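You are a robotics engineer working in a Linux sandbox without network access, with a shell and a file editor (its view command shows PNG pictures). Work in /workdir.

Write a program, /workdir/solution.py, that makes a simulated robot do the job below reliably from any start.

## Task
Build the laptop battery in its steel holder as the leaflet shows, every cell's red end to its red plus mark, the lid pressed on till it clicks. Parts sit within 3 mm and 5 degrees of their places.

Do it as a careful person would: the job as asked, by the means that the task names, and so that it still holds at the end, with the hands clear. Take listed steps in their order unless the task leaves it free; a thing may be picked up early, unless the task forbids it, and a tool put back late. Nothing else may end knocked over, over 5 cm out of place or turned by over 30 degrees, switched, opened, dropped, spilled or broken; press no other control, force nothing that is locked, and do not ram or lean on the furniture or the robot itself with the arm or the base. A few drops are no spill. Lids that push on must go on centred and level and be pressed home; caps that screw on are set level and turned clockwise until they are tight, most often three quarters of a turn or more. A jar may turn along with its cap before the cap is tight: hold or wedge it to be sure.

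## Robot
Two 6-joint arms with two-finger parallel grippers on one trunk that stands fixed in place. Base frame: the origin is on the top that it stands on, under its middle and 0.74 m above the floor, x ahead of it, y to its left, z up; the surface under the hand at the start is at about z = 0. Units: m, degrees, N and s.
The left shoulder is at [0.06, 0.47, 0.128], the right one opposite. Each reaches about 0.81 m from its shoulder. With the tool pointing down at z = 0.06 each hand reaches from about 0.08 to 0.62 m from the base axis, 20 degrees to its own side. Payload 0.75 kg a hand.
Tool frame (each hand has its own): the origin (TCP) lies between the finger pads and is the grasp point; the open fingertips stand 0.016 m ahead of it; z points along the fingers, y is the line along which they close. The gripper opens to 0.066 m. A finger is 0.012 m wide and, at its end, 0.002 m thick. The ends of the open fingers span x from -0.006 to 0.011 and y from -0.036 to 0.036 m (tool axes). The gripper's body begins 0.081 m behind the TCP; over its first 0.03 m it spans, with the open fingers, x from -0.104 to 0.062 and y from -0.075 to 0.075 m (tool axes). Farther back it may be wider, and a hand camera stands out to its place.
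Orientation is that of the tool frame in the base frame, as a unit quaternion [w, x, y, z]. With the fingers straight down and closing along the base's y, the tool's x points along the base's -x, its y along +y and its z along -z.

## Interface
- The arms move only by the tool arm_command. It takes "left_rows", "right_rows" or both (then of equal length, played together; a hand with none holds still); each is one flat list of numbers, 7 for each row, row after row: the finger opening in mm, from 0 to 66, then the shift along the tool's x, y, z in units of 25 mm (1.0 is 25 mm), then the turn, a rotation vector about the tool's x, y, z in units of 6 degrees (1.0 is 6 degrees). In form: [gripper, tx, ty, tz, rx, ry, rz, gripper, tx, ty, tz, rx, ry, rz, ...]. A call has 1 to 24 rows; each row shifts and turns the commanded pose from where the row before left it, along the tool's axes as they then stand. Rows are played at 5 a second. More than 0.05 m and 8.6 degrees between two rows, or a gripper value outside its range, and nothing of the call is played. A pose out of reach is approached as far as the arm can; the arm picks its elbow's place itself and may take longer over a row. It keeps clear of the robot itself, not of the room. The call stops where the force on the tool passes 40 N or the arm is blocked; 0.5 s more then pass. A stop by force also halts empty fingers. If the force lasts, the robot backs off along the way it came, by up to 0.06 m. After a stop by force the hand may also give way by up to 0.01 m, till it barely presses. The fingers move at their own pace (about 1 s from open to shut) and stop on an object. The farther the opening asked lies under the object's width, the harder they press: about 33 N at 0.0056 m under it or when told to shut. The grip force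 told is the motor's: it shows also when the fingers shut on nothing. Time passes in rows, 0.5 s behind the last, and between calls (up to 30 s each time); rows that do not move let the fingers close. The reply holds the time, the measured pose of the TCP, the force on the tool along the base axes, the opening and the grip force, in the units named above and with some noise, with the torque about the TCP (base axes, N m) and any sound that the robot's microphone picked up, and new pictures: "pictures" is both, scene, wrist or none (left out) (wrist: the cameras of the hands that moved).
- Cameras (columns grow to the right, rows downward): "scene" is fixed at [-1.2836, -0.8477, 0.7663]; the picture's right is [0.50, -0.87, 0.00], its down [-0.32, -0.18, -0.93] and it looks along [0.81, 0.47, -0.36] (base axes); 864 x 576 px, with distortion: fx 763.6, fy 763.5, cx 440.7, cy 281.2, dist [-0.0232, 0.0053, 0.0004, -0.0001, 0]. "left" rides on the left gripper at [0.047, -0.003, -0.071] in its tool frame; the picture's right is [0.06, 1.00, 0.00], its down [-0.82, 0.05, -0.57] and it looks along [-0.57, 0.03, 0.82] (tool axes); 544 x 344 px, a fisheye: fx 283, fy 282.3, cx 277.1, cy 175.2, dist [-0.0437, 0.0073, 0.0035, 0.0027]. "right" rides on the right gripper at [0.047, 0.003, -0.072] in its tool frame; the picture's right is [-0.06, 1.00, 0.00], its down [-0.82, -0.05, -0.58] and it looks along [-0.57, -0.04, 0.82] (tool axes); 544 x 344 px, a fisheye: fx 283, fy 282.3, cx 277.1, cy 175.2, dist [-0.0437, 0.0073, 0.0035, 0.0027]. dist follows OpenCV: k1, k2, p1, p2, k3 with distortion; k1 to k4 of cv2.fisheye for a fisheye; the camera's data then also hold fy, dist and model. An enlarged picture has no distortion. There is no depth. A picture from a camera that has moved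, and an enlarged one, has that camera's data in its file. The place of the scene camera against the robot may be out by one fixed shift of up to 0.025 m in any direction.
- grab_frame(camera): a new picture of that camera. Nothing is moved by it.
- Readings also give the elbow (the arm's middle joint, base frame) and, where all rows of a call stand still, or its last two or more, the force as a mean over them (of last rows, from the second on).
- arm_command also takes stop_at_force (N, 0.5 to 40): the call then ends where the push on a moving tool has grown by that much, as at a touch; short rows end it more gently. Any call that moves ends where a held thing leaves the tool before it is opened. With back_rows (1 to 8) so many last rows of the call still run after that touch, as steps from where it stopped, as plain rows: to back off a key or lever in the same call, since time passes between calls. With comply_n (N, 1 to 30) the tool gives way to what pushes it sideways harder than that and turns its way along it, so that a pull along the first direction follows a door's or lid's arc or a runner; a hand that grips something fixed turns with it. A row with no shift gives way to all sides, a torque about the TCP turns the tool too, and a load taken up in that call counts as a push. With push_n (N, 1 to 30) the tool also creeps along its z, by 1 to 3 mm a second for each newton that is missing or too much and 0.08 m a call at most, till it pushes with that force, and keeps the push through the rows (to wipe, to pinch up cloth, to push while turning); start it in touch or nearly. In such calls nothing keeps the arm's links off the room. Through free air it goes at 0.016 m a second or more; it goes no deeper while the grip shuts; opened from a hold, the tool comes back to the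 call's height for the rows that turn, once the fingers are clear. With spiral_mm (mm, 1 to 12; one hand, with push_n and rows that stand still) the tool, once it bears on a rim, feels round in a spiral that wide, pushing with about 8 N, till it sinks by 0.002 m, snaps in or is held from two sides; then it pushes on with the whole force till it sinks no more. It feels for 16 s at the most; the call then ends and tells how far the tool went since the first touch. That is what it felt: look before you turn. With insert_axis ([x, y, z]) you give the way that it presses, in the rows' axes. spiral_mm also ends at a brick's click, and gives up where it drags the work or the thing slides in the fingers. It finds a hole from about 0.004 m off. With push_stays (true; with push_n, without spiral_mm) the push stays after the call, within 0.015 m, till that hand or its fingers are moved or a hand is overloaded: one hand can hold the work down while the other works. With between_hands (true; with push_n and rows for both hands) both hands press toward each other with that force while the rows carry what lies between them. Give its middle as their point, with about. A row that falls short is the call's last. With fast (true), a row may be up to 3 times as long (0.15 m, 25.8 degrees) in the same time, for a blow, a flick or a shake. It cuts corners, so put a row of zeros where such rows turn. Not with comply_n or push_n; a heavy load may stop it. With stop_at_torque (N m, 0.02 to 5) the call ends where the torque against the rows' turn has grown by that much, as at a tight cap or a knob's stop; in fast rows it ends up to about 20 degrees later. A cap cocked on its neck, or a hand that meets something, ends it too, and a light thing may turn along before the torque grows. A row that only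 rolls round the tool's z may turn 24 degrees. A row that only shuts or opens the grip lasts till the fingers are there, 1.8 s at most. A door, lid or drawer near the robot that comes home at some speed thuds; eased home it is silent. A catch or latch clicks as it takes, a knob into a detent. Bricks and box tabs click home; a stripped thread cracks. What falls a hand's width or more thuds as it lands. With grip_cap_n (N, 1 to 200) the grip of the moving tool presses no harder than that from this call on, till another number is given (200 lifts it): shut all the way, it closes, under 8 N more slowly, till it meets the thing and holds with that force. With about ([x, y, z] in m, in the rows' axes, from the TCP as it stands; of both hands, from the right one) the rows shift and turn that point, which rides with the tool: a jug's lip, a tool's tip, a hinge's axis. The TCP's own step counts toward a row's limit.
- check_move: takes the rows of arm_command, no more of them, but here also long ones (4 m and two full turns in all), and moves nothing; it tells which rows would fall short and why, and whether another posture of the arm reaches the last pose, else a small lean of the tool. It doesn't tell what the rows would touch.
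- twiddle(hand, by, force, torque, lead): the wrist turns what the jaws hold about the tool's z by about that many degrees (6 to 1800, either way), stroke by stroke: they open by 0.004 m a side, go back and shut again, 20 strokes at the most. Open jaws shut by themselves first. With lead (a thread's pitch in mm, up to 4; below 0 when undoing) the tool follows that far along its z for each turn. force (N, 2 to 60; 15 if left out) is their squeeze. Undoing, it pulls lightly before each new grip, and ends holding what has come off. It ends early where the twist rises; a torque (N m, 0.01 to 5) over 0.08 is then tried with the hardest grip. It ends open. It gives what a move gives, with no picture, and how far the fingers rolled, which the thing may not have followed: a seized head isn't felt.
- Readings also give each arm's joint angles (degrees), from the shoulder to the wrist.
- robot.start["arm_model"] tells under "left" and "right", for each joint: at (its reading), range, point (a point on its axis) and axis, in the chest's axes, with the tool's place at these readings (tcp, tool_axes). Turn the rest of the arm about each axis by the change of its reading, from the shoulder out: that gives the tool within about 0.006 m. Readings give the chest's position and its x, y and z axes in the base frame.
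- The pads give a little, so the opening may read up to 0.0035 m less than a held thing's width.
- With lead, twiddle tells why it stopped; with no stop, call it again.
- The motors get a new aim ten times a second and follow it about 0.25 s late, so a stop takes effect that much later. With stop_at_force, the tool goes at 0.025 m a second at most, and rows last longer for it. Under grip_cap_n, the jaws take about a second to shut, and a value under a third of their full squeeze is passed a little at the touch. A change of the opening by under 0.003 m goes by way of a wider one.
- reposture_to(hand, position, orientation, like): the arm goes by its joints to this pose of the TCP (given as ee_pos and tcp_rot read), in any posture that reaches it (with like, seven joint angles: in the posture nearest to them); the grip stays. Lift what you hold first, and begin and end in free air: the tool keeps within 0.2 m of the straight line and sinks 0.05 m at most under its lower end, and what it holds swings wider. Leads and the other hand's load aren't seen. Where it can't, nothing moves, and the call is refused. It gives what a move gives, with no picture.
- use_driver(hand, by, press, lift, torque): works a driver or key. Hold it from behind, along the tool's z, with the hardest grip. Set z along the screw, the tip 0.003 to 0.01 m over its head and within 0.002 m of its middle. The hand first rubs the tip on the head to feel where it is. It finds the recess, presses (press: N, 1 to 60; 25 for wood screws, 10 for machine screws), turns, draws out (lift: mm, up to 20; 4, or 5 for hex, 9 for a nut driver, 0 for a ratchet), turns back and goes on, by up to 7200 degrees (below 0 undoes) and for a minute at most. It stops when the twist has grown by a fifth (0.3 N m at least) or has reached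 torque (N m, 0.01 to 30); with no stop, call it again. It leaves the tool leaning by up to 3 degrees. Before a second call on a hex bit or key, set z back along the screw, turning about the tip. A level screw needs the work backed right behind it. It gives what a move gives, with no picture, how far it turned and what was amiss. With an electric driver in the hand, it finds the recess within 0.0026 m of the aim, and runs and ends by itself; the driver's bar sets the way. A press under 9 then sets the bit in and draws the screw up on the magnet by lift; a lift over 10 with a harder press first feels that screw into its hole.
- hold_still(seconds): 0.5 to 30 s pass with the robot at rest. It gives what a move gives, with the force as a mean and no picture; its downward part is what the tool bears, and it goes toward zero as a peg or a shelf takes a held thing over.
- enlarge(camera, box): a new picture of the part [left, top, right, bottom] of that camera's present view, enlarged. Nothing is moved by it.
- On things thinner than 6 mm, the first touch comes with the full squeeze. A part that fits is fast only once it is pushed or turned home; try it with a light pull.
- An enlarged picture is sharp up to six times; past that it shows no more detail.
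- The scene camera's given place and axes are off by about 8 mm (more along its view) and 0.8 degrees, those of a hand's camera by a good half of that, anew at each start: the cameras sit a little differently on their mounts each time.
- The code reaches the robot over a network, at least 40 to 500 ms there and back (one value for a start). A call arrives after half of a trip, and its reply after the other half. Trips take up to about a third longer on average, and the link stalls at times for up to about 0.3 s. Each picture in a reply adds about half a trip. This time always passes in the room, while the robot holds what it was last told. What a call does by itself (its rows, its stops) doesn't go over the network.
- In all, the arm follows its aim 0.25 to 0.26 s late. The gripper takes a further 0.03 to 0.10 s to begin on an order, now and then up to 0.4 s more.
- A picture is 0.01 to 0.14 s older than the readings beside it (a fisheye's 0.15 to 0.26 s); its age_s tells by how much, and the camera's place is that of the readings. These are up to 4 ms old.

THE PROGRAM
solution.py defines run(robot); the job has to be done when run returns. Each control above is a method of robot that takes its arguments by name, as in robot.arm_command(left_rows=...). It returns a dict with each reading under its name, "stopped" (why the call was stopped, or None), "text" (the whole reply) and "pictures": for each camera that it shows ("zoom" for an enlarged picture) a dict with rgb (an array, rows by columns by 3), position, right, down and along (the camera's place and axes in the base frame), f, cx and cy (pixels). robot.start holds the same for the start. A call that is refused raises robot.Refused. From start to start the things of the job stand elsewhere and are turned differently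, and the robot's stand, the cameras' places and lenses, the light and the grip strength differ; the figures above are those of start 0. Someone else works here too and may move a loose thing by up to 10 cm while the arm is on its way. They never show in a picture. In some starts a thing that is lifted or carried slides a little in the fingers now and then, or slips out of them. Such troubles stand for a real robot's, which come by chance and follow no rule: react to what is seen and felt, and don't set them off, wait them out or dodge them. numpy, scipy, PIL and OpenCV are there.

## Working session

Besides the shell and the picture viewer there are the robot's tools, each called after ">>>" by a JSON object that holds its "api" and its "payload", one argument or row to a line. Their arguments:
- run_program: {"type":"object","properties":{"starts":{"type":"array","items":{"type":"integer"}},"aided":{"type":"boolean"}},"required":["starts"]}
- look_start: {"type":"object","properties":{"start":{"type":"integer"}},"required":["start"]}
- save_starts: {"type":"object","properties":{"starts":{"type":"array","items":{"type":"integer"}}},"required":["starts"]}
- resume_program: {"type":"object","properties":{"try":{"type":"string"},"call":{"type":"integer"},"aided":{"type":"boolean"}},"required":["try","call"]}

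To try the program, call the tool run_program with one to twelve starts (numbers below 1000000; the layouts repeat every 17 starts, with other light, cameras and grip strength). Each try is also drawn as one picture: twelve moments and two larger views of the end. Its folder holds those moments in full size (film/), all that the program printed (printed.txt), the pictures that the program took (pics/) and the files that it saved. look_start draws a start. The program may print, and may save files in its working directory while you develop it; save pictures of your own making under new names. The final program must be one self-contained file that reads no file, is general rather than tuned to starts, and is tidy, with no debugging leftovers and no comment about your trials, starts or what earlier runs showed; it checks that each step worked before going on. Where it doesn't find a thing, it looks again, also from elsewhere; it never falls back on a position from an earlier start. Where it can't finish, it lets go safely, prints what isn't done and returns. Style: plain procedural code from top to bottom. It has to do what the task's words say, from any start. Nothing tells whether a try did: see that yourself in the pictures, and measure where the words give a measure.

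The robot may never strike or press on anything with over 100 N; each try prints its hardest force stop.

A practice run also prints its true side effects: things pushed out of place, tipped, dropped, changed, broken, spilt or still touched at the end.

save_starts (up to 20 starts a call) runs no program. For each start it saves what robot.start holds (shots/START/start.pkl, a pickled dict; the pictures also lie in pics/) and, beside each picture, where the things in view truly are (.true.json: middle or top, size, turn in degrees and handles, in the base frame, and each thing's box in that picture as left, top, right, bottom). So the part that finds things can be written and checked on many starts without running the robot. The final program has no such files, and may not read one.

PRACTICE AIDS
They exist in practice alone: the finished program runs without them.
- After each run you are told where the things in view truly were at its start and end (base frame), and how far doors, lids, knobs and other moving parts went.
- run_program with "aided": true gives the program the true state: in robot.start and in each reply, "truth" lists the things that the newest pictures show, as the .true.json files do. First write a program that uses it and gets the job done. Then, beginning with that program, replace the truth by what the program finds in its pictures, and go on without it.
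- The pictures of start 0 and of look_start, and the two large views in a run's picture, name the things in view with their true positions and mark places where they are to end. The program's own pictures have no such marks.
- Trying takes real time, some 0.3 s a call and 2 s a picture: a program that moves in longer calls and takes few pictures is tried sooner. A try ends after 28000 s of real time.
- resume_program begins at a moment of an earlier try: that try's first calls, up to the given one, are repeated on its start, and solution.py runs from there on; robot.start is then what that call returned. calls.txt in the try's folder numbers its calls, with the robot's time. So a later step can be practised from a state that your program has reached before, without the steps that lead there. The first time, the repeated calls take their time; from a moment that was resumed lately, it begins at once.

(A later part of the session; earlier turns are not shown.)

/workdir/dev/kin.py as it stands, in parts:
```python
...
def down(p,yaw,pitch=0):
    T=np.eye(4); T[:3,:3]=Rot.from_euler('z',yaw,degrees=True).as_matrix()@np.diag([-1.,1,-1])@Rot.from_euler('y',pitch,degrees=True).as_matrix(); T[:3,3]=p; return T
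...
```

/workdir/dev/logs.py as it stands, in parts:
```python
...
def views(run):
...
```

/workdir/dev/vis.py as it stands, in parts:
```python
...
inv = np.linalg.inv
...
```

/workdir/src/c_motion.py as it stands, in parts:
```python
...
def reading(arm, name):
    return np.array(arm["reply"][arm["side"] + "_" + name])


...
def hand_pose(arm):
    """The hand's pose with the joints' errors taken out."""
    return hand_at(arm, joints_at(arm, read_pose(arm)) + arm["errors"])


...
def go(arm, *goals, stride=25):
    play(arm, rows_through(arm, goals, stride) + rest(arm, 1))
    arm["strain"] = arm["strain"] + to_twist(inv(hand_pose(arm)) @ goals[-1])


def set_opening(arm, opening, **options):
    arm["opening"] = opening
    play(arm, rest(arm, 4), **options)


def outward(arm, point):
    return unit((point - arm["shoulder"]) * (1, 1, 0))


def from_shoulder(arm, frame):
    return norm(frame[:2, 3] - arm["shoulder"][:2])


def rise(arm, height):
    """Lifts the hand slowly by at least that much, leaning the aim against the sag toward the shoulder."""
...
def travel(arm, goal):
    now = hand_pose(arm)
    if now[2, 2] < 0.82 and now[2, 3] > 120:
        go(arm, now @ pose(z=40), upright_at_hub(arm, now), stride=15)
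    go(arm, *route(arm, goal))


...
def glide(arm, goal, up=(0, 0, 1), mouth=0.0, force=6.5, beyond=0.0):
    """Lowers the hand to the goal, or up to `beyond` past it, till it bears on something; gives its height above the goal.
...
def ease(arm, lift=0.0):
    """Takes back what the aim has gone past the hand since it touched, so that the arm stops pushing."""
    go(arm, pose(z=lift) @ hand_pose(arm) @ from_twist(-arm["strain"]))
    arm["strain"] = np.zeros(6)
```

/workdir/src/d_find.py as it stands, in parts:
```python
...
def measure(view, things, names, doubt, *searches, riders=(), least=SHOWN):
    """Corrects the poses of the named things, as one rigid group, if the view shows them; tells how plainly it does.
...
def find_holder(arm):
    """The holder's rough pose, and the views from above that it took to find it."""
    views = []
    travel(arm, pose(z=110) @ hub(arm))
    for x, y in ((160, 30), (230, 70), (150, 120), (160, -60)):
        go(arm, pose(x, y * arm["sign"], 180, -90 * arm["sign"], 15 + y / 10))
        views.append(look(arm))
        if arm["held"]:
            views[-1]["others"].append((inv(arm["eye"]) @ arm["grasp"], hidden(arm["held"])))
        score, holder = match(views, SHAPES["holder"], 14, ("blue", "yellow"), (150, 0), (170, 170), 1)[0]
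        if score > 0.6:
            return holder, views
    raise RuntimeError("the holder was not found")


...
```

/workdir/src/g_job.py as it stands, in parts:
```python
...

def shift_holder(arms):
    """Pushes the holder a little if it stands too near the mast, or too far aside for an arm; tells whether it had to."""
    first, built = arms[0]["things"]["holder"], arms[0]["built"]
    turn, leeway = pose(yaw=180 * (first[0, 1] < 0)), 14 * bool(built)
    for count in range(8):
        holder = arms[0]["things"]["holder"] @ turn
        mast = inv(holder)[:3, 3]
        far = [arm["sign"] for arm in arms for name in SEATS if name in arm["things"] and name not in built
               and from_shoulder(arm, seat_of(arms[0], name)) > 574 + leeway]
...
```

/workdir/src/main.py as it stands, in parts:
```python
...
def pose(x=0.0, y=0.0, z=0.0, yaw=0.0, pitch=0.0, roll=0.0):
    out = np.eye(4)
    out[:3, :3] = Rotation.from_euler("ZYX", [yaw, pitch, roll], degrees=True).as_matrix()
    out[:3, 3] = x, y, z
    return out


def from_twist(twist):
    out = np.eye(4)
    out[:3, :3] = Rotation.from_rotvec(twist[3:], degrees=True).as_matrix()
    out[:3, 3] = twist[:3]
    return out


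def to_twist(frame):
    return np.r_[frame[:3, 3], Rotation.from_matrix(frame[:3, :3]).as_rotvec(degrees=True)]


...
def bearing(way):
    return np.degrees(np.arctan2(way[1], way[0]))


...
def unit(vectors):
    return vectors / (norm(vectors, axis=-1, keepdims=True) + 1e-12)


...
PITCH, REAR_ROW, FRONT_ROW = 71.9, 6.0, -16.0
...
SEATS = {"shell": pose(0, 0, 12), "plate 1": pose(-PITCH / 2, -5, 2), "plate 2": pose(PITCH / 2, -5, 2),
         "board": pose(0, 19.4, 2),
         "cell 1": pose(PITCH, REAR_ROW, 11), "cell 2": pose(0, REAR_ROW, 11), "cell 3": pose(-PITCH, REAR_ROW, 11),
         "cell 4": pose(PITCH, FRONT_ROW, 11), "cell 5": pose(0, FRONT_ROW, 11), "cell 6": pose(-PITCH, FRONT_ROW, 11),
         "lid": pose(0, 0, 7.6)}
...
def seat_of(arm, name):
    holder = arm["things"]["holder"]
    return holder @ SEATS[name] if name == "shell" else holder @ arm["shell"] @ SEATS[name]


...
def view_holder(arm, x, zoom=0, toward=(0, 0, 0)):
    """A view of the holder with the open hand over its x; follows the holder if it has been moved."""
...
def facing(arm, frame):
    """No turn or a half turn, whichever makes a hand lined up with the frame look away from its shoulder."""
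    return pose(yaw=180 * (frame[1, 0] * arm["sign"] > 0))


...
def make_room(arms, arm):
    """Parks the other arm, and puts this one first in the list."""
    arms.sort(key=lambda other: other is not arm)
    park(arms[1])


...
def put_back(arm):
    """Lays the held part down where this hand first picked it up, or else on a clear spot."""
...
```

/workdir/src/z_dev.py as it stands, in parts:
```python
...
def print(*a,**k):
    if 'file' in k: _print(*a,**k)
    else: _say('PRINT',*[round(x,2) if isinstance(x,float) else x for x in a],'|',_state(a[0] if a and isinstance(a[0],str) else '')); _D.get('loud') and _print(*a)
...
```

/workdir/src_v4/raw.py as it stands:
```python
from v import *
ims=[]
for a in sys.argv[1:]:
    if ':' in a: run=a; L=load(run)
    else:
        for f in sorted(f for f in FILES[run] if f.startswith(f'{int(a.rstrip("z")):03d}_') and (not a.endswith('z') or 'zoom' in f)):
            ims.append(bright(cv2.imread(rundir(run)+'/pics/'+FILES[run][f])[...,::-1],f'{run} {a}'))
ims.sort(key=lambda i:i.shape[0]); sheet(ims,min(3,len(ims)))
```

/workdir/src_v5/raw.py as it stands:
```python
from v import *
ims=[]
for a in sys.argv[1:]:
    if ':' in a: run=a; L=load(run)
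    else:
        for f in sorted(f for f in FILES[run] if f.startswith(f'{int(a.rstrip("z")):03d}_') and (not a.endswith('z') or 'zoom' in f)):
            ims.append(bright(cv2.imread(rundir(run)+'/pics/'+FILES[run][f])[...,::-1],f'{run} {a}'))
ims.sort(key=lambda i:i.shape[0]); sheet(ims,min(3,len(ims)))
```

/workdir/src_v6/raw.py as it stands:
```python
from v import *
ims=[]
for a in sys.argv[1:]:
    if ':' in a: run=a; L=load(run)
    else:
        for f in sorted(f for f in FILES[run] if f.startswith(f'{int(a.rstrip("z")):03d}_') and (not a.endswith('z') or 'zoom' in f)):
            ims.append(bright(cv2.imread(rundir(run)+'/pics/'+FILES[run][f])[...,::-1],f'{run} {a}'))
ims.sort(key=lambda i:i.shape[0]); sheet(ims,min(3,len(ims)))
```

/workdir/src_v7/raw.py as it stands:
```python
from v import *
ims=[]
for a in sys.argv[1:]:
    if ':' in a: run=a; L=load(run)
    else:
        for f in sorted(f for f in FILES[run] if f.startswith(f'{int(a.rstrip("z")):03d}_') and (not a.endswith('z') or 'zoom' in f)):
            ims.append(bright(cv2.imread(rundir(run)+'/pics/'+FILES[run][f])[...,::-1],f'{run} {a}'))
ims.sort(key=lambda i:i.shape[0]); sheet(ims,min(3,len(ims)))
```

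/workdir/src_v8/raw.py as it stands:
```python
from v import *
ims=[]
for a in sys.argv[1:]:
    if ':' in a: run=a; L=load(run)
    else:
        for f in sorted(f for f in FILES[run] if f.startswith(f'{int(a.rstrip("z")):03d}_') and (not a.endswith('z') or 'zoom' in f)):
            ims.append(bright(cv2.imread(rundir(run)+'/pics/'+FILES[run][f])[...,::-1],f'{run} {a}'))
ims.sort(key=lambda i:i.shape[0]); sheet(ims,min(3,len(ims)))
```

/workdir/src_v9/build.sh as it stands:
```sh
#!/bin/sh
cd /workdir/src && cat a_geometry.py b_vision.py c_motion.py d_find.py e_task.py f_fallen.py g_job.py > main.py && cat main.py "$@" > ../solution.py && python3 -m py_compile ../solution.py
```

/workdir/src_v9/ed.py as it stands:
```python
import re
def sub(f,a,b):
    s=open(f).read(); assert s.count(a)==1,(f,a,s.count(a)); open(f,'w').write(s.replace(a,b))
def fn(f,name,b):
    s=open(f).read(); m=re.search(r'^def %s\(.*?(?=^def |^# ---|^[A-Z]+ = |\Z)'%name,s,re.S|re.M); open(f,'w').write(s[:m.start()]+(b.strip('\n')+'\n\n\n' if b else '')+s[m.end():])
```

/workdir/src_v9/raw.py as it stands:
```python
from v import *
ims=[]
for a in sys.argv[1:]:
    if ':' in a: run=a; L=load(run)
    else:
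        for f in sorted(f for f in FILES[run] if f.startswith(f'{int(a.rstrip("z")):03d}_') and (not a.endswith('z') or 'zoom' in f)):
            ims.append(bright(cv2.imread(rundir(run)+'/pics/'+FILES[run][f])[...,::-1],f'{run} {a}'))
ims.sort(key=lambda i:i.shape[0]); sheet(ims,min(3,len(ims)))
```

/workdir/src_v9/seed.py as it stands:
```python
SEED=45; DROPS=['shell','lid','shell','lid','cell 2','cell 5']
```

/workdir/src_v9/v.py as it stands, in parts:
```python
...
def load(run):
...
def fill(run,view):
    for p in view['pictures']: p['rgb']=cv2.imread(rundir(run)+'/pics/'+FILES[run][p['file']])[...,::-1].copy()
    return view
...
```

```bash
cd /workdir/src; head -30 ../runs/046_start72/dev.txt | cut -c1-200; python3 -W ignore raw.py 46:72 7 9 11 13 15 16 17 18
```

```text
8 match ('blue', 'yellow') [(0.58, 82, 27, -78)] 0.6s
10 match ('blue', 'yellow') [(0.63, 82, 27, -78)] 0.5s
20 calibrate [ 0.06 -0.43  0.25 -2.56  0.39 -0.83] [-1.72 -0.31  1.31 -0.36  0.24  0.41] [ 61.92  26.7    0.     0.     0.   -75.71] 3.9s
32 match ('red', 'black') [(0.35, -35, -132, -84), (0.29, 52, 385, -33), (0.29, 0, -135, -105), (0.27, -67, -140, -63)] 0.7s
32 measure shell 1 0.78 [-0.4  2.7 -0.4 -0.   0.   0.3] 0.1s
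32 measure shell 1 0.78 [-1.   1.3 -0.4  0.2  1.1 -0. ] 0.1s
32 measure shell 1 0.76 [-0.5 -0.3 -0.2  1.8  3.4 -0.1] 0.1s
32 match ('black',) [(0.71, 25, 425, -9), (0.44, 385, -97, 78), (0.43, -105, 452, -15), (0.41, 32, 390, -33)] 0.5s
32 measure lid 1 0.38 [ 3.4  5.4 -0.1  0.  -0.   1.5] 0.0s
32 measure lid 1 0.19 [-0.  0.  0.  0.  0. -0.] 0.0s
32 measure lid 1 0.38 [-0.1  6.1  0.  -0.1 -0.3  1.7] 0.0s
32 measure lid 1 0.20 [-0.  0.  0.  0.  0. -0.] 0.0s
32 measure lid 1 0.39 [ 2.3  6.8  0.  -1.  -3.3  1.2] 0.0s
32 measure lid 1 0.19 [-0.  0.  0.  0.  0. -0.] 0.0s
32 measure lid 1 0.65 [ 1.7 -4.6  0.5  0.  -0.  -1.5] 0.0s
32 measure lid 1 0.65 [-1.7  4.6  0.5 -0.   0.  -1.5] 0.0s
32 measure lid 1 0.59 [ 0.6 -3.3  0.4  0.7 -2.4 -1.9] 0.0s
32 measure lid 1 0.59 [-0.5  3.3  0.4 -0.7  2.4 -1.9] 0.0s
32 measure lid 1 0.43 [-1.8  3.  -0.1  0.3 -8.8 -2.3] 0.0s
32 measure lid 1 0.43 [ 1.8 -3.  -0.1 -0.3  8.8 -2.3] 0.0s
32 measure lid 1 0.18 [ 0.  0.  0.  0.  0. -0.] 0.0s
32 measure lid 1 0.21 [-0.  0.  0.  0.  0. -0.] 0.0s
32 measure lid 1 0.14 [ 0.  0.  0.  0.  0. -0.] 0.0s
32 measure lid 1 0.18 [-0.  0.  0.  0.  0. -0.] 0.0s
32 measure lid 1 0.08 [ 0.  0.  0.  0.  0. -0.] 0.0s
32 measure lid 1 0.26 [ 0.  0.  0.  0.  0. -0.] 0.0s
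32 measure lid 1 0.24 [-0.  0.  0.  0.  0.  0.] 0.0s
32 measure lid 1 0.10 [0. 0. 0. 0. 0. 0.] 0.0s
32 measure lid 1 0.26 [-0.  0.  0.  0.  0.  0.] 0.0s
32 measure lid 1 0.10 [0. 0. 0. 0. 0. 0.] 0.0s
```

View /workdir/pics/m1.png

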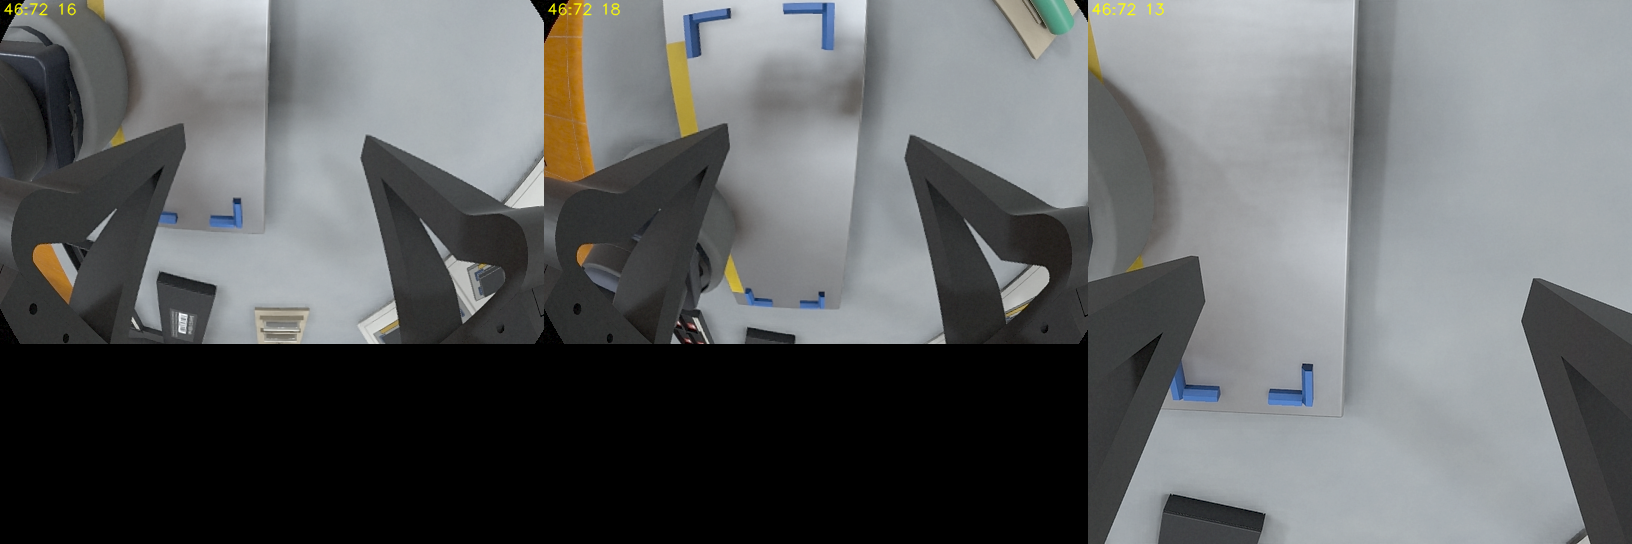

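```bash
cd /workdir/src; awk '$1>32' ../runs/046_start72/dev.txt | head -12| cut -c1-200; python3 -W ignore raw.py 46:72 35 36 37 38 39 40 41 42
```

```text
36 match ('blue', 'yellow') [(0.35, 55, 35, -69)] 0.6s
38 match ('blue', 'yellow') [(0.29, 55, 32, -69)] 0.6s
40 match ('blue', 'yellow') [(0.23, 52, 35, -69)] 0.7s
42 match ('blue', 'yellow') [(0.31, 60, 32, -72)] 0.8s
42 PRINT trouble the holder was not found | 
45 match ('blue', 'yellow') [(0.35, 55, 35, -69)] 0.5s
47 match ('blue', 'yellow') [(0.29, 55, 32, -69)] 0.6s
49 match ('blue', 'yellow') [(0.23, 55, 32, -69)] 0.6s
51 match ('blue', 'yellow') [(0.3, 60, 35, -72)] 0.7s
51 PRINT trouble the holder was not found | 
54 match ('blue', 'yellow') [(0.34, 55, 35, -69)] 0.5s
56 match ('blue', 'yellow') [(0.28, 55, 32, -69)] 0.6s
```

View /workdir/pics/m1.png

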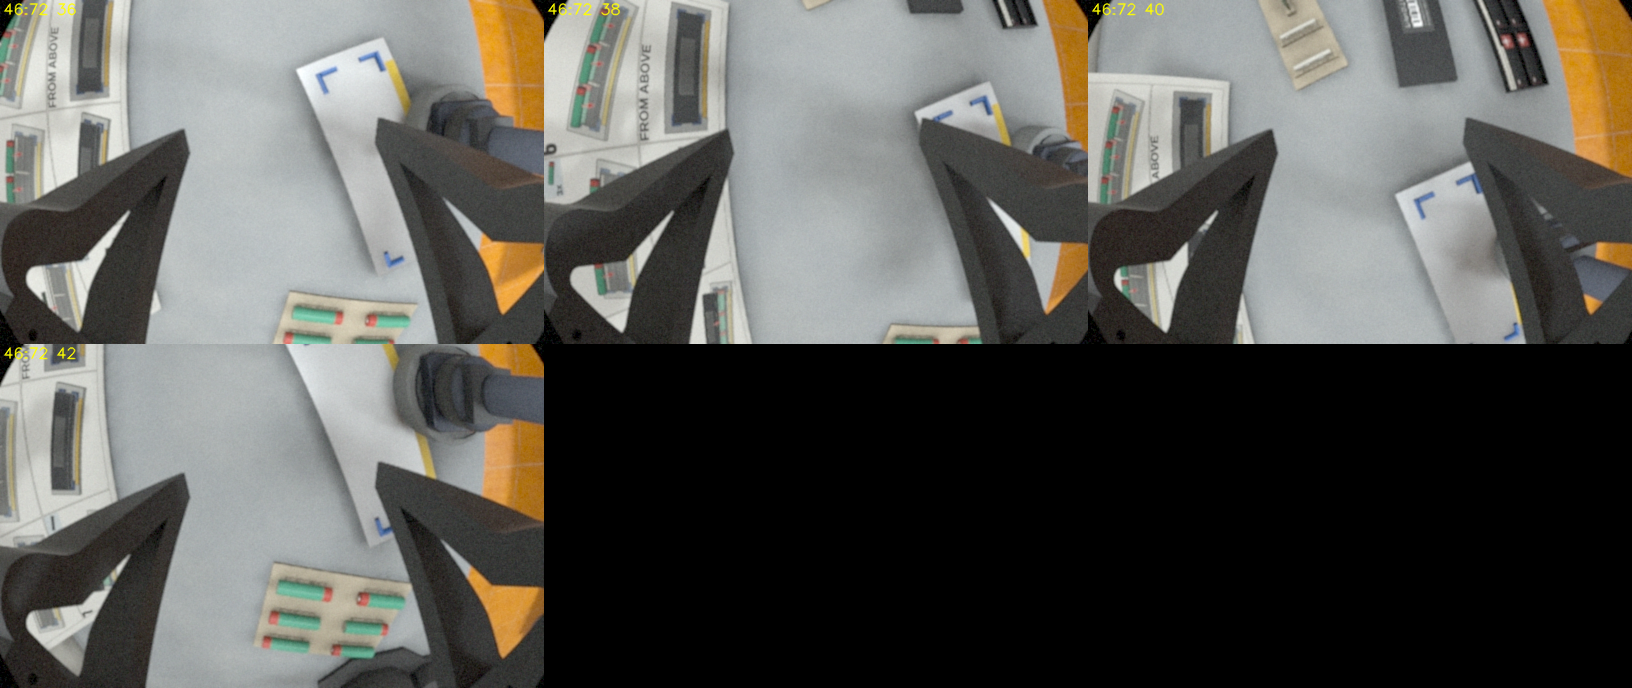

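```bash
cd /workdir/src; python3 - <<'E'
from ed import *
sub('d_find.py','''        if score > 0.6:
            return holder, views''','''        if score > 0.6 or score > 0.2 and measure(views[-1], {"holder": holder}, ["holder"], (10, 10, 10, 3, 3, 4), (12, 12, 0, 0, 0, 4)) > 0.75:
            return holder, views''')
sub('d_find.py','((160, 30), (230, 70), (150, 120), (160, -60))','((160, 30), (115, 85), (230, 70), (160, -60))')
E
./build.sh z_dev.py seed.py e17.py; cat > fh.py <<'E'
from v import *
for run in sys.argv[1:]:
    L=load(run); c=0
    for t,k,r in L:
        if t=='match' and 'blue' in k['args'][1] and c<8:
            c+=1; v=fill(run,k['views'][-1]); s,h=r[0]
            print(run,'%.2f'%s,[round(measure(v,{'holder':h@d},['holder'],(10,10,10,3,3,4),(12,12,0,0,0,4)),2) for d in (pose(),pose(yaw=180),pose(40),pose(0,60),pose(0,-60))])
E
python3 -W ignore fh.py 46:72 45:72
```

```text
46:72 0.58 [np.float64(0.99), np.float64(0.17), np.float64(0.2), np.float64(0.13), np.float64(0.1)]
46:72 0.63 [np.float64(0.99), np.float64(0.17), np.float64(0.23), np.float64(0.17), np.float64(0.09)]
46:72 0.35 [np.float64(1.0), np.float64(0.25), np.float64(0.13), np.float64(0.13), np.float64(0.08)]
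46:72 0.29 [np.float64(0.98), np.float64(0.96), np.float64(0.13), np.float64(0.03), np.float64(0.09)]
46:72 0.23 [np.float64(0.69), np.float64(0.17), np.float64(0.03), np.float64(0.08), np.float64(0.79)]
46:72 0.31 [np.float64(1.0), np.float64(0.07), np.float64(0.5), np.float64(0.03), np.float64(0.03)]
46:72 0.35 [np.float64(1.0), np.float64(0.25), np.float64(0.12), np.float64(0.11), np.float64(0.09)]
46:72 0.29 [np.float64(0.97), np.float64(0.95), np.float64(0.13), np.float64(0.03), np.float64(0.1)]
45:72 1.00 [np.float64(1.0), np.float64(0.17), np.float64(0.21), np.float64(0.18), np.float64(0.09)]
45:72 0.55 [np.float64(1.0), np.float64(0.17), np.float64(0.21), np.float64(0.13), np.float64(0.11)]
45:72 0.60 [np.float64(0.98), np.float64(0.17), np.float64(0.24), np.float64(0.08), np.float64(0.11)]
45:72 0.82 [np.float64(1.0), np.float64(0.17), np.float64(0.13), np.float64(0.1), np.float64(0.21)]
45:72 0.57 [np.float64(1.0), np.float64(0.17), np.float64(0.22), np.float64(0.13), np.float64(0.11)]
45:72 0.58 [np.float64(0.99), np.float64(0.17), np.float64(0.22), np.float64(0.09), np.float64(0.11)]
45:72 0.81 [np.float64(1.0), np.float64(0.17), np.float64(0.13), np.float64(0.08), np.float64(0.39)]
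45:72 0.55 [np.float64(1.0), np.float64(0.17), np.float64(0.17), np.float64(0.12), np.float64(0.11)]
```

```bash
cd /workdir/src; python3 - <<'E'
from ed import *
sub('d_find.py','''        if score > 0.6 or score > 0.2 and measure(views[-1], {"holder": holder}, ["holder"], (10, 10, 10, 3, 3, 4), (12, 12, 0, 0, 0, 4)) > 0.75:
''','''        plain = measure(views[-1], {"holder": holder}, ["holder"], (10, 10, 10, 3, 3, 4), (12, 12, 0, 0, 0, 4))
        if score > (0.25 if plain > 0.85 else 0.6):
''')
E
./build.sh z_dev.py seed.py e17.py
```

```text
(no output)
```

>>> {"api": "resume_program", "payload": {
  "try": "045_start72",
  "call": 15,
  "aided": true
}}

```text
start 72: the program ran to its end; ended at 1749 s after 1155 calls; force stops 0; side effects: none; picture: runs/047_start72/film.png
truly, at the start (base frame, m): steel battery holder middle [0.145, 0.018, 0.009], turned -74.0 degrees; lower battery shell middle [-0.003, -0.273, 0.006], turned -84.0 degrees; contact plate middle [0.208, -0.221, 0.014], turned -74.0 degrees; contact plate middle [0.219, -0.259, 0.014], turned -74.0 degrees; protection board middle [0.246, -0.343, 0.013], turned -74.0 degrees; lithium cell middle [0.105, 0.336, 0.014], turned -21.0 degrees; lithium cell middle [0.086, 0.289, 0.014], turned 159.0 degrees; lithium cell middle [0.068, 0.243, 0.014], turned -21.0 degrees; lithium cell middle [0.198, 0.299, 0.014], turned -21.0 degrees; lithium cell middle [0.18, 0.253, 0.014], turned -21.0 degrees; lithium cell middle [0.161, 0.206, 0.014], turned 159.0 degrees; battery lid middle [0.099, -0.29, 0.007], turned -90.0 degrees; leaflet middle [0.438, -0.034, 0.133], turned -99.0 degrees; slotted parts rack middle [0.232, -0.305, 0.007], turned -74.0 degrees; cell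 rack middle [0.133, 0.271, 0.004], turned -111.0 degrees
truly, at the end (base frame, m): steel battery holder middle [0.12, 0.051, 0.009], turned -75.0 degrees; lower battery shell middle [0.119, 0.05, 0.018], turned -75.0 degrees; contact plate middle [0.104, 0.083, 0.023], turned -75.0 degrees; contact plate middle [0.123, 0.014, 0.023], turned -75.0 degrees; protection board middle [0.245, -0.347, 0.013], turned -74.0 degrees; lithium cell middle [0.105, 0.336, 0.014], turned -21.0 degrees; lithium cell middle [0.086, 0.289, 0.014], turned 159.0 degrees; lithium cell middle [0.068, 0.243, 0.014], turned -21.0 degrees; lithium cell middle [0.198, 0.299, 0.014], turned -21.0 degrees; lithium cell middle [0.18, 0.253, 0.014], turned -21.0 degrees; lithium cell middle [0.161, 0.206, 0.014], turned 159.0 degrees; battery lid middle [0.099, -0.29, 0.007], turned -90.0 degrees; cell rack middle [0.133, 0.271, 0.004], turned -111.0 degrees; leaflet middle [0.438, -0.034, 0.133], turned -99.0 degrees; slotted parts rack middle [0.232, -0.309, 0.007], turned -74.0 degrees
CRASH
```

```bash
cd /workdir/src; grep "PRINT\|TEXT\|== pick\|calibrate" ../runs/047_start72/dev.txt | cut -c1-170 | head -70; cat dg.py
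```

```text
18 calibrate [ 0.06 -0.51  0.31 -2.52  0.41 -0.64] [-1.93 -0.32  1.36 -0.4   0.41  0.42] [ 61.8   27.25   0.     0.     0.   -75.88] 3.0s
44 calibrate [ 0.11 -0.22  0.26  0.83  1.83  5.84] [ 2.65 -2.47 -3.7   0.18  0.71 -0.2 ] [ 60.81  31.69   0.     0.     0.   -74.69] 3.2s
58 PRINT drag [103.96 -60.22  12.05] [ 0.97  0.26 -0.  ] 18
106 PRINT pushed holder [ 61.  32.  -0.   0.  -0. -74.] | 
108 PRINT drag [105.84 -59.23  12.01] [0.96 0.27 0.  ] 18
155 PRINT pushed holder [ 63.  32.  -0.   0.  -0. -74.] | 
157 PRINT drag [109.52 -57.94  11.99] [0.96 0.29 0.  ] 18
202 PRINT pushed holder [ 64.  34.  -0.   0.  -0. -73.] | 
204 PRINT drag [111.91 -56.77  11.98] [0.95 0.3  0.  ] 18
249 PRINT pushed holder [ 66.  33.   0.   0.   0. -72.] | 
253 PRINT drag [-19.22 111.99  -0.  ] [ 0.96  0.3  -0.  ] 18
309 PRINT pushed holder [ 76.  33.  -0.  -0.   0. -77.] | 
313 PRINT drag [115.8  -55.12  12.06] [ 0.97  0.24 -0.  ] 18
358 PRINT pushed holder [ 76.  38.  -0.   0.   0. -76.] | 
360 PRINT drag [118.35 -54.39  12.  ] [ 0.97  0.25 -0.  ] 18
408 PRINT pushed holder [ 77.  38.   0.   0.   0. -75.] | 
410 PRINT drag [120.72 -53.71  12.02] [ 0.97  0.26 -0.  ] 18
455 PRINT pushed holder [ 79.  39.   0.   0.   0. -74.] | 
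455 PRINT trouble the holder stands out of reach | 
457 PRINT drag [122.75 -52.93  12.11] [ 0.96  0.27 -0.  ] 18
501 PRINT pushed holder [ 79.  39.   0.   0.   0. -74.] | 
503 PRINT drag [125.2  -51.85  12.02] [ 0.96  0.28 -0.  ] 18
548 PRINT pushed holder [ 81.  40.   0.   0.   0. -73.] | 
550 PRINT drag [ 56.18 -77.85   0.12] [ 0.96  0.29 -0.  ] 18
601 PRINT pushed holder [ 86.  42.   0.   0.   0. -70.] | 
610 PRINT drag [ -1.15 118.2    0.04] [ 0.95  0.32 -0.  ] 18
660 PRINT pushed holder [ 93.  40.  -0.   0.  -0. -74.] | 
664 PRINT drag [ 66.74 -71.13   0.03] [ 0.96  0.27 -0.  ] 18
714 PRINT pushed holder [ 98.  47.   0.   0.   0. -72.] | 
716 PRINT drag [ 74.44 -70.3   -0.02] [ 0.95  0.3  -0.  ] 18
765 PRINT pushed holder [102.  50.  -0.   0.   0. -70.] | 
769 PRINT drag [ 14.43 125.04  -0.02] [ 0.95  0.32 -0.  ] 18
818 PRINT pushed holder [111.  47.   0.  -0.  -0. -76.] | 
843 == pick shell right roll 0 d=210 t= 1268.5
900 PRINT shell seated [-1.  -0.4 -0.3  0.8 -0.  -0.1] 0.1 | (-0,-1,z18,t0)
900 == pick plate 1 right roll 0 d=287 t= 1346.4
926 TEXT stopped in row 19 (right hand): the held thing left the tool; the commanded pose is now the measured one stopped in row 19 (right hand): the held thing left the 
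926 PRINT trouble stopped in row 19 (right hand): the held thing left the tool; the commanded pose is now the measured one | 
948 PRINT fallen_plate 1.0 [196.  17.  -0.   0.   0. 152.] [ 0.01 -0.04  1.  ] | 
948 PRINT strip [0.23 0.   0.02] | 
996 PRINT fallen_plate 0.99 [196.  17.  -0.   0.   0. 152.] [ 0.01 -0.01  1.  ] | 
996 PRINT strip [0.22 0.   0.03] | 
1020 PRINT hand_over
1029 PRINT lean_in right [29.2 23.  45.1] [ 2.2  2.4 -0.7  0.1  0.1 -0.1] [-2.4  1.9  0.7]
1033 PRINT lean_in left [28.5 33.2 45.8] [-0.9  2.2  0.1  0.2 -0.3  0. ] [-0.9 -2.4 -0.5]
1096 PRINT plate 1 seated [ 0.  -0.7 -0.6 -0.5  0.6 -0.1] -0.4 | (1,-2,z23,t0)
1096 PRINT plate 1 lean 0.1 | (1,-2,z23,t0)
1097 == pick plate 2 right roll 0 d=259 t= 1618.3
1155 PRINT plate 2 seated [-0.1 -0.7  1.  -0.2 -0.6  0. ] 1.1 | (1,-2,z23,t0)
1155 PRINT plate 2 lean 0.1 | (1,-2,z23,t0)
from v import *
for a in sys.argv[1:]:
    if ':' in a: run=a; L=load(run); C=calls(L); continue
    g=[k for t,k,r in L if t=='glide' and k['n']>=int(a)][0]; s=g['arm']['side']; print(run,g['goal'][:3,3])
    for n in range(g['n'],g['n']+28,2):
        r=C[n][2]
        if s+'_ee_pos' in r: arm=dict(g['arm'],reply=r); print(n,(hand_pose(arm)-g['goal'])[:3,3].round(1),r[s+'_contact_force'],[(x['centre'][:2],x['yaw']) for x in r['truth'] if 'holder' in x['name']])
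```

```bash
cd /workdir/src; sed -i 's/+28,2)/+36,3)/' dg.py; python3 -W ignore dg.py 47:72 58 108 253 664
```

```text
47:72 [103.96 -60.22  12.05]
77 [-0.5 -0.2  2.9] [2.4, -1.8, 4.9] [([0.071, 0.03], -75.0)]
80 [-0.5 -0.3  2.8] [-1.9, -2.2, 5.9] [([0.071, 0.03], -75.0)]
83 [2.6 0.9 2.9] [-2.2, -1.6, 4.3] [([0.071, 0.03], -75.0)]
86 [3.  0.8 3.1] [-4.7, -5.4, 4.2] [([0.071, 0.03], -75.0)]
89 [2.9 0.6 3.2] [-8.4, -6.6, 3.7] [([0.071, 0.03], -75.0)]
92 [2.9 0.4 3.3] [-9.6, -8.6, 4.1] [([0.071, 0.03], -75.0)]
95 [3.  0.4 3.4] [-11.9, -10.9, 3.1] [([0.071, 0.03], -75.0)]
98 [7.7 3.4 5.7] [-12.3, -10.9, 3.9] [([0.072, 0.03], -74.0)]
101 [42.7  7.9  8.2] [-1.2, -0.6, 0.9] [([0.072, 0.03], -74.0)]
104 [ 40.5 -69.4  65.3] [-0.2, -2.0, 0.3] [([0.072, 0.03], -74.0)]
107 [  3.5 117.6  46.8] [-0.5, 0.3, 0.9] [([0.072, 0.03], -74.0)]
110 [ 1.3  2.1 32.5] [-0.2, 1.0, 0.8] [([0.072, 0.03], -74.0)]
47:72 [105.84 -59.23  12.01]
127 [-1.4 -0.3  3. ] [-0.5, -1.5, 4.4] [([0.072, 0.03], -74.0)]
130 [-1.4 -0.4  3. ] [-1.5, -1.3, 4.2] [([0.072, 0.03], -74.0)]
133 [3.  0.4 3. ] [-1.5, -2.0, 3.4] [([0.072, 0.03], -74.0)]
136 [3.6 0.6 3.1] [-5.1, -3.7, 3.0] [([0.072, 0.03], -74.0)]
139 [3.6 0.3 3.2] [-6.7, -6.5, 4.6] [([0.072, 0.03], -74.0)]
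142 [3.5 0.2 3.3] [-9.3, -8.9, 3.3] [([0.072, 0.03], -74.0)]
145 [3.6 0.1 3.4] [-12.0, -12.1, 5.2] [([0.072, 0.03], -74.0)]
148 [7.6 2.6 5.5] [-12.9, -10.4, 3.7] [([0.073, 0.031], -74.0)]
151 [42.7  6.9  7.1] [-0.6, -1.0, -0.1] [([0.073, 0.031], -73.0)]
154 [  4.7 117.9  55.9] [-1.3, -2.6, -0.1] [([0.073, 0.031], -73.0)]
157 [  2.2 117.2  47.5] [-1.0, -0.2, 0.0] [([0.073, 0.031], -73.0)]
160 [ 2.6  1.3 30. ] [-0.4, -0.2, 2.2] [([0.073, 0.031], -73.0)]
47:72 [-19.22 111.99  -0.  ]
274 [-0.2  0.1  0.7] [0.2, 1.1, 6.3] [([0.076, 0.032], -72.0)]
277 [-0.2  0.1  0.7] [-2.9, -4.1, 1.5] [([0.076, 0.032], -72.0)]
280 [1.9 2.8 0.8] [-4.5, -3.2, 2.9] [([0.076, 0.032], -72.0)]
283 [1.7 3.  0.8] [-6.5, -4.8, 2.2] [([0.076, 0.032], -72.0)]
286 [1.6 3.  1.1] [-9.7, -6.0, 2.8] [([0.076, 0.032], -72.0)]
289 [3.2 4.5 1.1] [-12.0, -6.2, 1.8] [([0.077, 0.033], -72.0)]
292 [5.5 6.7 1.1] [-13.7, -4.9, 2.9] [([0.078, 0.033], -73.0)]
295 [10.1  9.4  0.7] [-15.0, -4.1, 3.2] [([0.081, 0.034], -74.0)]
298 [14.1 11.5  0.8] [-15.0, -4.4, 4.0] [([0.083, 0.035], -76.0)]
301 [15.  15.9 30.6] [0.4, 0.8, -2.0] [([0.085, 0.036], -76.0)]
304 [130.2 -65.6  63.1] [-0.3, 1.9, -0.6] [([0.085, 0.036], -76.0)]
307 [182.3 -84.2 189.1] [-0.8, 5.0, -1.1] [([0.085, 0.036], -76.0)]
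47:72 [ 66.74 -71.13   0.03]
682 [-0.5  0.5  7.1] [0.8, -3.1, 5.8] [([0.104, 0.044], -75.0)]
685 [-0.3  0.2  7.2] [-1.2, -0.9, 3.3] [([0.104, 0.044], -75.0)]
688 [-0.3  0.   7.2] [-3.8, -3.8, 6.2] [([0.104, 0.044], -75.0)]
691 [-0.3 -0.2  7.3] [-6.8, -3.9, 2.5] [([0.104, 0.044], -75.0)]
694 [-0.4 -0.4  7.4] [-8.4, -6.0, 4.7] [([0.104, 0.044], -75.0)]
697 [-0.4 -0.7  7.5] [-10.4, -8.7, 4.5] [([0.104, 0.044], -75.0)]
700 [-0.3 -0.9  7.6] [-14.1, -9.2, 2.7] [([0.104, 0.044], -75.0)]
703 [ 0.6 -0.4  8.2] [-14.8, -11.5, 5.2] [([0.104, 0.044], -74.0)]
706 [ 7.4  1.4 10.9] [-14.0, -9.9, 6.9] [([0.106, 0.045], -74.0)]
709 [22.3  7.7 15.2] [-12.6, -5.8, 5.8] [([0.108, 0.045], -73.0)]
712 [ 80.5 -80.8  76. ] [-0.6, -1.9, -0.5] [([0.108, 0.045], -73.0)]
715 [ 41.6 125.7  58.7] [-0.1, 0.5, -0.5] [([0.108, 0.045], -73.0)]
```

```bash
cd /workdir/src; grep -c "pushed holder" ../runs/0[34]*/dev.txt | grep -v ":0"; for f in $(grep -l "pushed holder" ../runs/0[34]*/dev.txt | grep -v 047); do echo $f; grep "PRINT drag\|pushed holder\|calibrate" $f | cut -c1-150 | head -8; done
```

```text
../runs/043_start62/dev.txt:1
../runs/043_start63/dev.txt:4
../runs/043_start64/dev.txt:1
../runs/043_start65/dev.txt:3
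../runs/044_start70/dev.txt:13
../runs/047_start72/dev.txt:15
../runs/043_start62/dev.txt
16 calibrate [-0.07 -0.27  0.3   1.81 -1.25 -1.18] [ 1.07  0.11  0.25  0.35  0.5  -0.15] [ 148.81   20.67    0.     -0.     -0.   -100.92] 3.5s
41 calibrate [ 0.05  0.19 -0.06  0.61  0.56  0.39] [-1.17 -3.91 -9.59 -0.1   0.84 -0.4 ] [ 137.56   25.44    0.     -0.     -0.   -100.85] 4.0s
56 PRINT drag [174.46 153.39   0.02] [-0.19 -0.98 -0.  ] 28
104 PRINT drag [176.53 140.53   0.01] [-0.21 -0.98 -0.  ] 28
151 PRINT drag [179.64 128.16  -0.  ] [-0.23 -0.97 -0.  ] 28
198 PRINT drag [183.25 116.2   -0.07] [-0.26 -0.96 -0.  ] 28
246 PRINT drag [185.96 104.01  -0.05] [-0.29 -0.96 -0.  ] 28
294 PRINT drag [189.51  91.74  -0.1 ] [-0.32 -0.95 -0.  ] 28
../runs/043_start63/dev.txt
16 calibrate [ 0.23 -0.13 -0.49 -6.05 -0.31  3.23] [ 2.88  4.66 -5.31  0.02  0.68  0.16] [ 130.89    1.32    0.     -0.     -0.   -104.09] 3.0s
41 calibrate [-0.09  0.27 -0.03  0.58 -0.4  -4.09] [0.94 2.19 3.62 0.37 0.25 0.08] [ 140.89   15.5     0.     -0.     -0.   -102.21] 3.4s
55 PRINT drag [175.34 -99.5   -0.04] [-0.98  0.21  0.  ] 28
108 PRINT drag [209.88  84.3   -0.07] [-0.94  0.35 -0.  ] 28
171 PRINT drag [152.36 -91.37   0.01] [-0.98  0.18  0.  ] 28
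226 PRINT drag [181.51  94.92  -0.01] [-0.95  0.32 -0.  ] 28
289 PRINT drag [ 14.88 -64.23   0.19] [ 0.99 -0.15 -0.  ] 28
345 PRINT pushed holder [103.  28.   0.  -0.  -0. -91.] | 
../runs/043_start64/dev.txt
18 calibrate [ 0.12 -0.06  0.09 -3.42  0.51 -0.18] [ 1.44 -2.36  6.94  0.14  0.47 -0.2 ] [ 137.     11.49    0.     -0.     -0.   -103.04] 3.4s
43 calibrate [ 0.01 -0.04  0.12 -1.78 -0.25 -1.78] [-3.27  1.66  5.74 -0.51  0.51  0.11] [ 153.01   18.32    0.     -0.     -0.   -102.57] 3.4s
57 PRINT drag [186.47 -96.89  -0.05] [-0.98  0.22  0.  ] 28
108 PRINT drag [214.35  95.94  -0.02] [-0.95  0.32 -0.  ] 28
152 PRINT drag [162.93 -93.72   0.23] [-0.96  0.29  0.  ] 28
205 PRINT drag [207.47  96.54   0.04] [-0.94  0.35 -0.  ] 28
252 PRINT drag [ 39.57 -57.46   0.02] [ 0.96 -0.27 -0.  ] 28
359 PRINT pushed holder [137.  24.  -0.  -0.  -0. -98.] | 
../runs/043_start65/dev.txt
16 calibrate [-0.07  0.03  0.68  0.18 -0.92 -2.4 ] [-5.05  1.94  4.26 -0.29  0.52  0.31] [147.1   -4.97   0.     0.     0.   -69.69] 3.2s
42 calibrate [-0.11 -0.4   0.22  2.11 -1.74 -2.8 ] [ 4.42 -0.09 -4.99 -0.1   0.38  0.03] [149.22   1.82   0.     0.     0.   -69.24] 3.7s
56 PRINT drag [100.4  121.68  -0.  ] [ 0.35 -0.94 -0.  ] 28
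112 PRINT drag [104.68 100.47  -0.01] [ 0.36 -0.93 -0.  ] 28
175 PRINT drag [ 212.48 -165.85   -0.05] [-0.37  0.93 -0.  ] 18
218 PRINT pushed holder [161. -34.   0.   0.   0. -67.] | 
220 PRINT drag [ 213.47 -157.41   -0.06] [-0.39  0.92 -0.  ] 18
262 PRINT pushed holder [160. -26.   0.   0.   0. -66.] | 
../runs/044_start70/dev.txt
22 calibrate [ 0.1   0.14  0.56 -3.72 -1.03 -0.03] [0.12 2.53 3.7  0.17 0.28 0.25] [  87.75   51.09    0.     -0.     -0.   -109.2 ] 4.7s
47 calibrate [-0.14 -0.61  0.1   3.72 -2.47 -1.96] [-1.3  -6.71 -2.16 -0.29  0.19 -0.12] [  93.37   58.13    0.     -0.     -0.   -107.29] 4.1s
61 PRINT drag [ 80.58 -42.7   11.95] [ 0.95 -0.3   0.  ] 24
108 PRINT pushed holder [  96.   57.   -0.    0.    0. -106.] | 
110 PRINT drag [ 85.91 -44.51  11.87] [ 0.96 -0.27  0.  ] 24
158 PRINT pushed holder [  98.   56.   -0.   -0.   -0. -105.] | 
160 PRINT drag [ 90.31 -46.01  11.88] [ 0.97 -0.25  0.  ] 24
208 PRINT pushed holder [ 100.   55.   -0.   -0.   -0. -104.] | 
```

```bash
cd /workdir/src; python3 -W ignore dg.py 43:65 56 175 43:62 56 | cut -c1-100
```

```text
43:65 [100.4  121.68  -0.  ]
76 [-0.1  0.7  0.8] [1.5, 4.6, 10.3] [([0.15, -0.002], -70.0)]
79 [0.1 1.1 0.1] [-1.2, 8.0, 6.1] [([0.15, -0.002], -70.0)]
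82 [-0.   1.3  0.2] [-2.1, 12.5, 8.5] [([0.15, -0.002], -70.0)]
85 [-0.1  1.5  0.5] [-2.6, 18.0, 4.7] [([0.15, -0.002], -70.0)]
88 [-0.   1.8  0.6] [-5.3, 22.7, 4.8] [([0.15, -0.002], -70.0)]
91 [ 0.3 -1.5  2.4] [-5.7, 26.2, 6.5] [([0.15, -0.005], -70.0)]
94 [ 1.3 -6.9  4.1] [-5.3, 24.7, 7.9] [([0.151, -0.009], -69.0)]
97 [  2.5 -13.1   6.2] [-6.3, 27.5, 6.8] [([0.153, -0.014], -69.0)]
100 [  4.1 -20.2   9. ] [-6.2, 23.5, 4.3] [([0.154, -0.019], -69.0)]
103 [ 14.8 -45.2  46.7] [0.0, -0.2, -1.1] [([0.155, -0.023], -69.0)]
106 [ 56.6  99.8 174.2] [0.2, 0.1, -1.3] [([0.155, -0.023], -69.0)]
109 [  53.1 -147.5   51.6] [1.3, -2.8, 0.6] [([0.155, -0.023], -69.0)]
43:65 [ 212.48 -165.85   -0.05]
194 [-0.2 -0.5  4. ] [-0.3, -1.2, 8.3] [([0.162, -0.045], -68.0)]
197 [-0.2 -0.5  4. ] [-0.6, -3.6, 4.7] [([0.162, -0.045], -68.0)]
200 [-0.3 -0.6  4.2] [0.3, -7.2, 2.4] [([0.162, -0.045], -68.0)]
203 [-0.4 -0.8  4.3] [-1.3, -13.0, 4.9] [([0.162, -0.045], -68.0)]
206 [-0.5 -0.9  4.3] [-0.4, -19.0, 6.5] [([0.162, -0.045], -68.0)]
209 [-0.6 -1.1  4.5] [-1.0, -22.4, 5.3] [([0.162, -0.045], -68.0)]
212 [-0.2  2.4  5.7] [1.3, -23.7, 10.1] [([0.162, -0.043], -68.0)]
215 [-0.2  9.   8.8] [2.1, -21.9, 2.1] [([0.161, -0.039], -68.0)]
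218 [-46.4 129.4  68.5] [-1.1, 0.4, 1.0] [([0.161, -0.037], -67.0)]
221 [-0.1 10.7 33.2] [0.9, 0.6, 1.4] [([0.161, -0.037], -67.0)]
224 [ 1.2  9.1 25.1] [-0.6, 0.3, 1.1] [([0.161, -0.037], -67.0)]
227 [ 0.4  7.9 18.2] [0.0, -0.8, 1.1] [([0.161, -0.037], -67.0)]
43:62 [174.46 153.39   0.02]
74 [ 0.2 -0.1  3.9] [-1.5, 0.7, 5.1] [([0.143, 0.021], -101.0)]
77 [0.2 0.2 3.7] [-0.3, 4.8, 4.5] [([0.143, 0.021], -101.0)]
80 [0.1 0.2 3.8] [-0.3, 9.0, 4.3] [([0.143, 0.021], -101.0)]
83 [-0.   0.4  4. ] [-0.4, 14.2, 5.5] [([0.143, 0.021], -101.0)]
86 [-0.1  0.5  4.2] [-0.4, 19.9, 3.5] [([0.143, 0.021], -101.0)]
89 [-0.2  0.7  4.2] [-1.2, 24.6, 4.7] [([0.143, 0.021], -101.0)]
92 [ 0.8 -6.1  7. ] [0.4, 23.7, 4.0] [([0.143, 0.017], -102.0)]
95 [  1.5 -11.4   9.5] [0.9, 24.6, 4.7] [([0.143, 0.013], -102.0)]
98 [  4.3 -15.   11.3] [3.1, 26.9, 6.4] [([0.143, 0.01], -102.0)]
101 [ -23.4 -133.4   68.3] [-0.4, 1.6, 0.1] [([0.142, 0.009], -102.0)]
104 [ -25.6 -144.7   56.9] [-0.1, 1.2, 1.1] [([0.142, 0.009], -102.0)]
107 [  1.5 -12.7  27.9] [0.6, -0.9, 0.6] [([0.142, 0.009], -102.0)]
```

```bash
cd /workdir/src; python3 - <<'E'
from ed import *
fn('c_motion.py','drag','''def haul(arm, way, length):
    """Moves the hand that far along the way with what it bears on, under a light push down."""
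    start = hand_pose(arm)
    for _ in range(45):
        force = reading(arm, "contact_force")
        if (hand_pose(arm) - start)[:3, 3] @ way > length or force @ way < -33:
            break
        go(arm, pose(*2.5 * way + (0, 0, np.clip(0.3 * (force[2] - 3), -0.8, 2.5))) @ hand_pose(arm))
    ease(arm)


def drag(arm, spot, way, length):
    """Sets the shut fingers on what lies at the spot, leaning away from the mast, and draws it that far along the way."""
    ahead = way * np.sign(way @ outward(arm, spot))
    lean = np.cross((0, 0, 1), unit(spot)) * np.clip(85 - norm(spot) / 2, 0, 22)
    goal = pose(*spot) @ from_twist(np.r_[0, 0, 0, lean]) @ pose(yaw=bearing(ahead), pitch=10)
    arm["opening"] = 0
    travel(arm, pose(z=32) @ goal)
    glide(arm, goal, force=3, beyond=8)
    haul(arm, way, length)
    rise(arm, 25)
''')
fn('g_job.py','shift_holder','''def tow(arm, holder, end, way):
    """Grips the outer blue bar at one end of the empty holder, and draws it a little along the way."""
    goal = holder @ pose(97 * end, 30.6, 12.5) @ facing(arm, holder)
    arm["opening"] = 20
    travel(arm, pose(z=30) @ goal)
    glide(arm, goal, force=3, beyond=3)
    ease(arm)
    set_opening(arm, 0, grip_cap_n=200)
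    haul(arm, holder[:3, :3] @ unit(np.array(way)), 24)
    set_opening(arm, 20)
    rise(arm, 25)


def shift_holder(arms):
    """Shifts the holder if it stands too near the mast, or too far aside for an arm; tells whether it had to."""
    first, built = arms[0]["things"]["holder"], arms[0]["built"]
    turn, leeway = pose(yaw=180 * (first[0, 1] < 0)), 14 * bool(built)
    for count in range(8):
        holder = arms[0]["things"]["holder"] @ turn
        mast = inv(holder)[:3, 3]
        far = [arm["sign"] for arm in arms for name in SEATS if name in arm["things"] and name not in built
               and from_shoulder(arm, seat_of(arms[0], name)) > 574 + leeway]
        if np.hypot(max(abs(mast[0]) - PITCH, 0), mast[1]) < 114 - leeway:
            end = 1 if bearing((inv(first @ turn) @ holder)[:, 0]) < mast[0] / 5 else -1
            pull, push = (0, 1, 0), pose(105 * end, -58, 0, 90)
        elif far:
            end = far[0] if built else -far[0]
            pull, push = (97 * end, 30.6, 0), pose(135 * end, 0, 0, 90 + 90 * end)
        else:
            return count > 0
        if arms[0]["held"]:
            put_back(arms[0])
        make_room(arms, min(arms, key=lambda arm: arm["sign"] * end))
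        view_holder(arms[0], 60 * end)
        holder = arms[0]["things"]["holder"] @ turn
        if built:
            drag(arms[0], (holder @ push)[:3, 3], (holder @ push)[:3, 0], 18)
        else:
            tow(arms[0], holder, end, pull)
        view_holder(arms[0], 60 * end)
        print("pushed holder", to_twist(arms[0]["things"]["holder"]).round())
    raise RuntimeError("the holder stands out of reach")
''')
E
cat e16.py | head -40
```

```text
_D['max']=2300
def _tr():
    T=_D['truth']; g=lambda w:[x for x in T if w in x['name']]
    return [x['tilt'] for x in g('plate')+g('board')],[(round(1000*x['centre'][2]),x['tilt']) for x in g('lid')]
def _drop(arm,name,rng):
    u=rng.random(); goals=route(arm,over_seat(arm,48))
    rows=rows_through(arm,goals); k=rng.integers(1,len(rows))
    play(arm,rows[:k])
    if name!='board': go(arm,pose(z=10)@hand_pose(arm)@pose(yaw=rng.normal()*20,roll=rng.choice([-25,25])))
    _say('PRINT induced drop',name,k,len(rows),hand_pose(arm)[:3,3]); set_opening(arm,24); arm['held']=None
    raise RuntimeError('induced')
_job_run=_run
def _run(robot):
    global bring, press_lid, build_in
    rng=np.random.default_rng(SEED+int(1e7*robot.start['left_ee_pos'][0])+int(robot.start['pictures']['left']['rgb'].sum())); u=rng.random()
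    todo={rng.choice(['plate 1','plate 2','board'])} if u>.4 else set(); old=bring; oldp=press_lid; oldb=build_in
    def bring(arm):
        if arm['held'] in todo: todo.remove(arm['held']); _drop(arm,arm['held'],rng)
        old(arm)
    def build_in(arms,name):
        if u<.4 and not _D.get('moved'):
            _D['moved']=1; turn=pose(yaw=180*(arms[0]['things']['holder'][0,1]<0)); cs=[a['sign'] for a in arms if 'cell 1' in a['things']][0]
            for i in range(10):
                h=arms[0]['things']['holder']@turn
                if (abs(inv(h)[1,3])<100 and i%2==0) if u<.27 else h[1,3]*cs<-42: break
                push=pose(105*(-1)**i,58,0,-90) if u<.27 else pose(-135*cs,0,0,90-90*cs)
                make_room(arms,max(arms,key=lambda arm:-arm['sign']*push[0,3])); view_holder(arms[0],0); push=arms[0]['things']['holder']@turn@push
                drag(arms[0],push[:3,3],push[:3,0],28); view_holder(arms[0],0); _say('PRINT induced push',to_twist(arms[0]['things']['holder']).round())
        return oldb(arms,name)
    def press_lid(arms):
        _say('TRIAL first',_tr())
        for i in range(6):
            if _D['n']>1750: break
            arm=arms[0]; arm['built'].remove('lid'); pick(arm,'lid',*choose_grip(arm,'lid')); old(arm)
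            if max(_tr()[0])>2:
                make_room(arms,arms[1]); arms[0]['things'].pop('lid',None); (set_upright if max(_tr()[0][:2])>2 else right_board)(arms)
            b=_tr()[0]; n=_D['n']; attempt(oldb,arms,'lid'); _say('TRIAL',_D['n']-n,b,_tr())
        oldp(arms)
    _job_run(robot)
```

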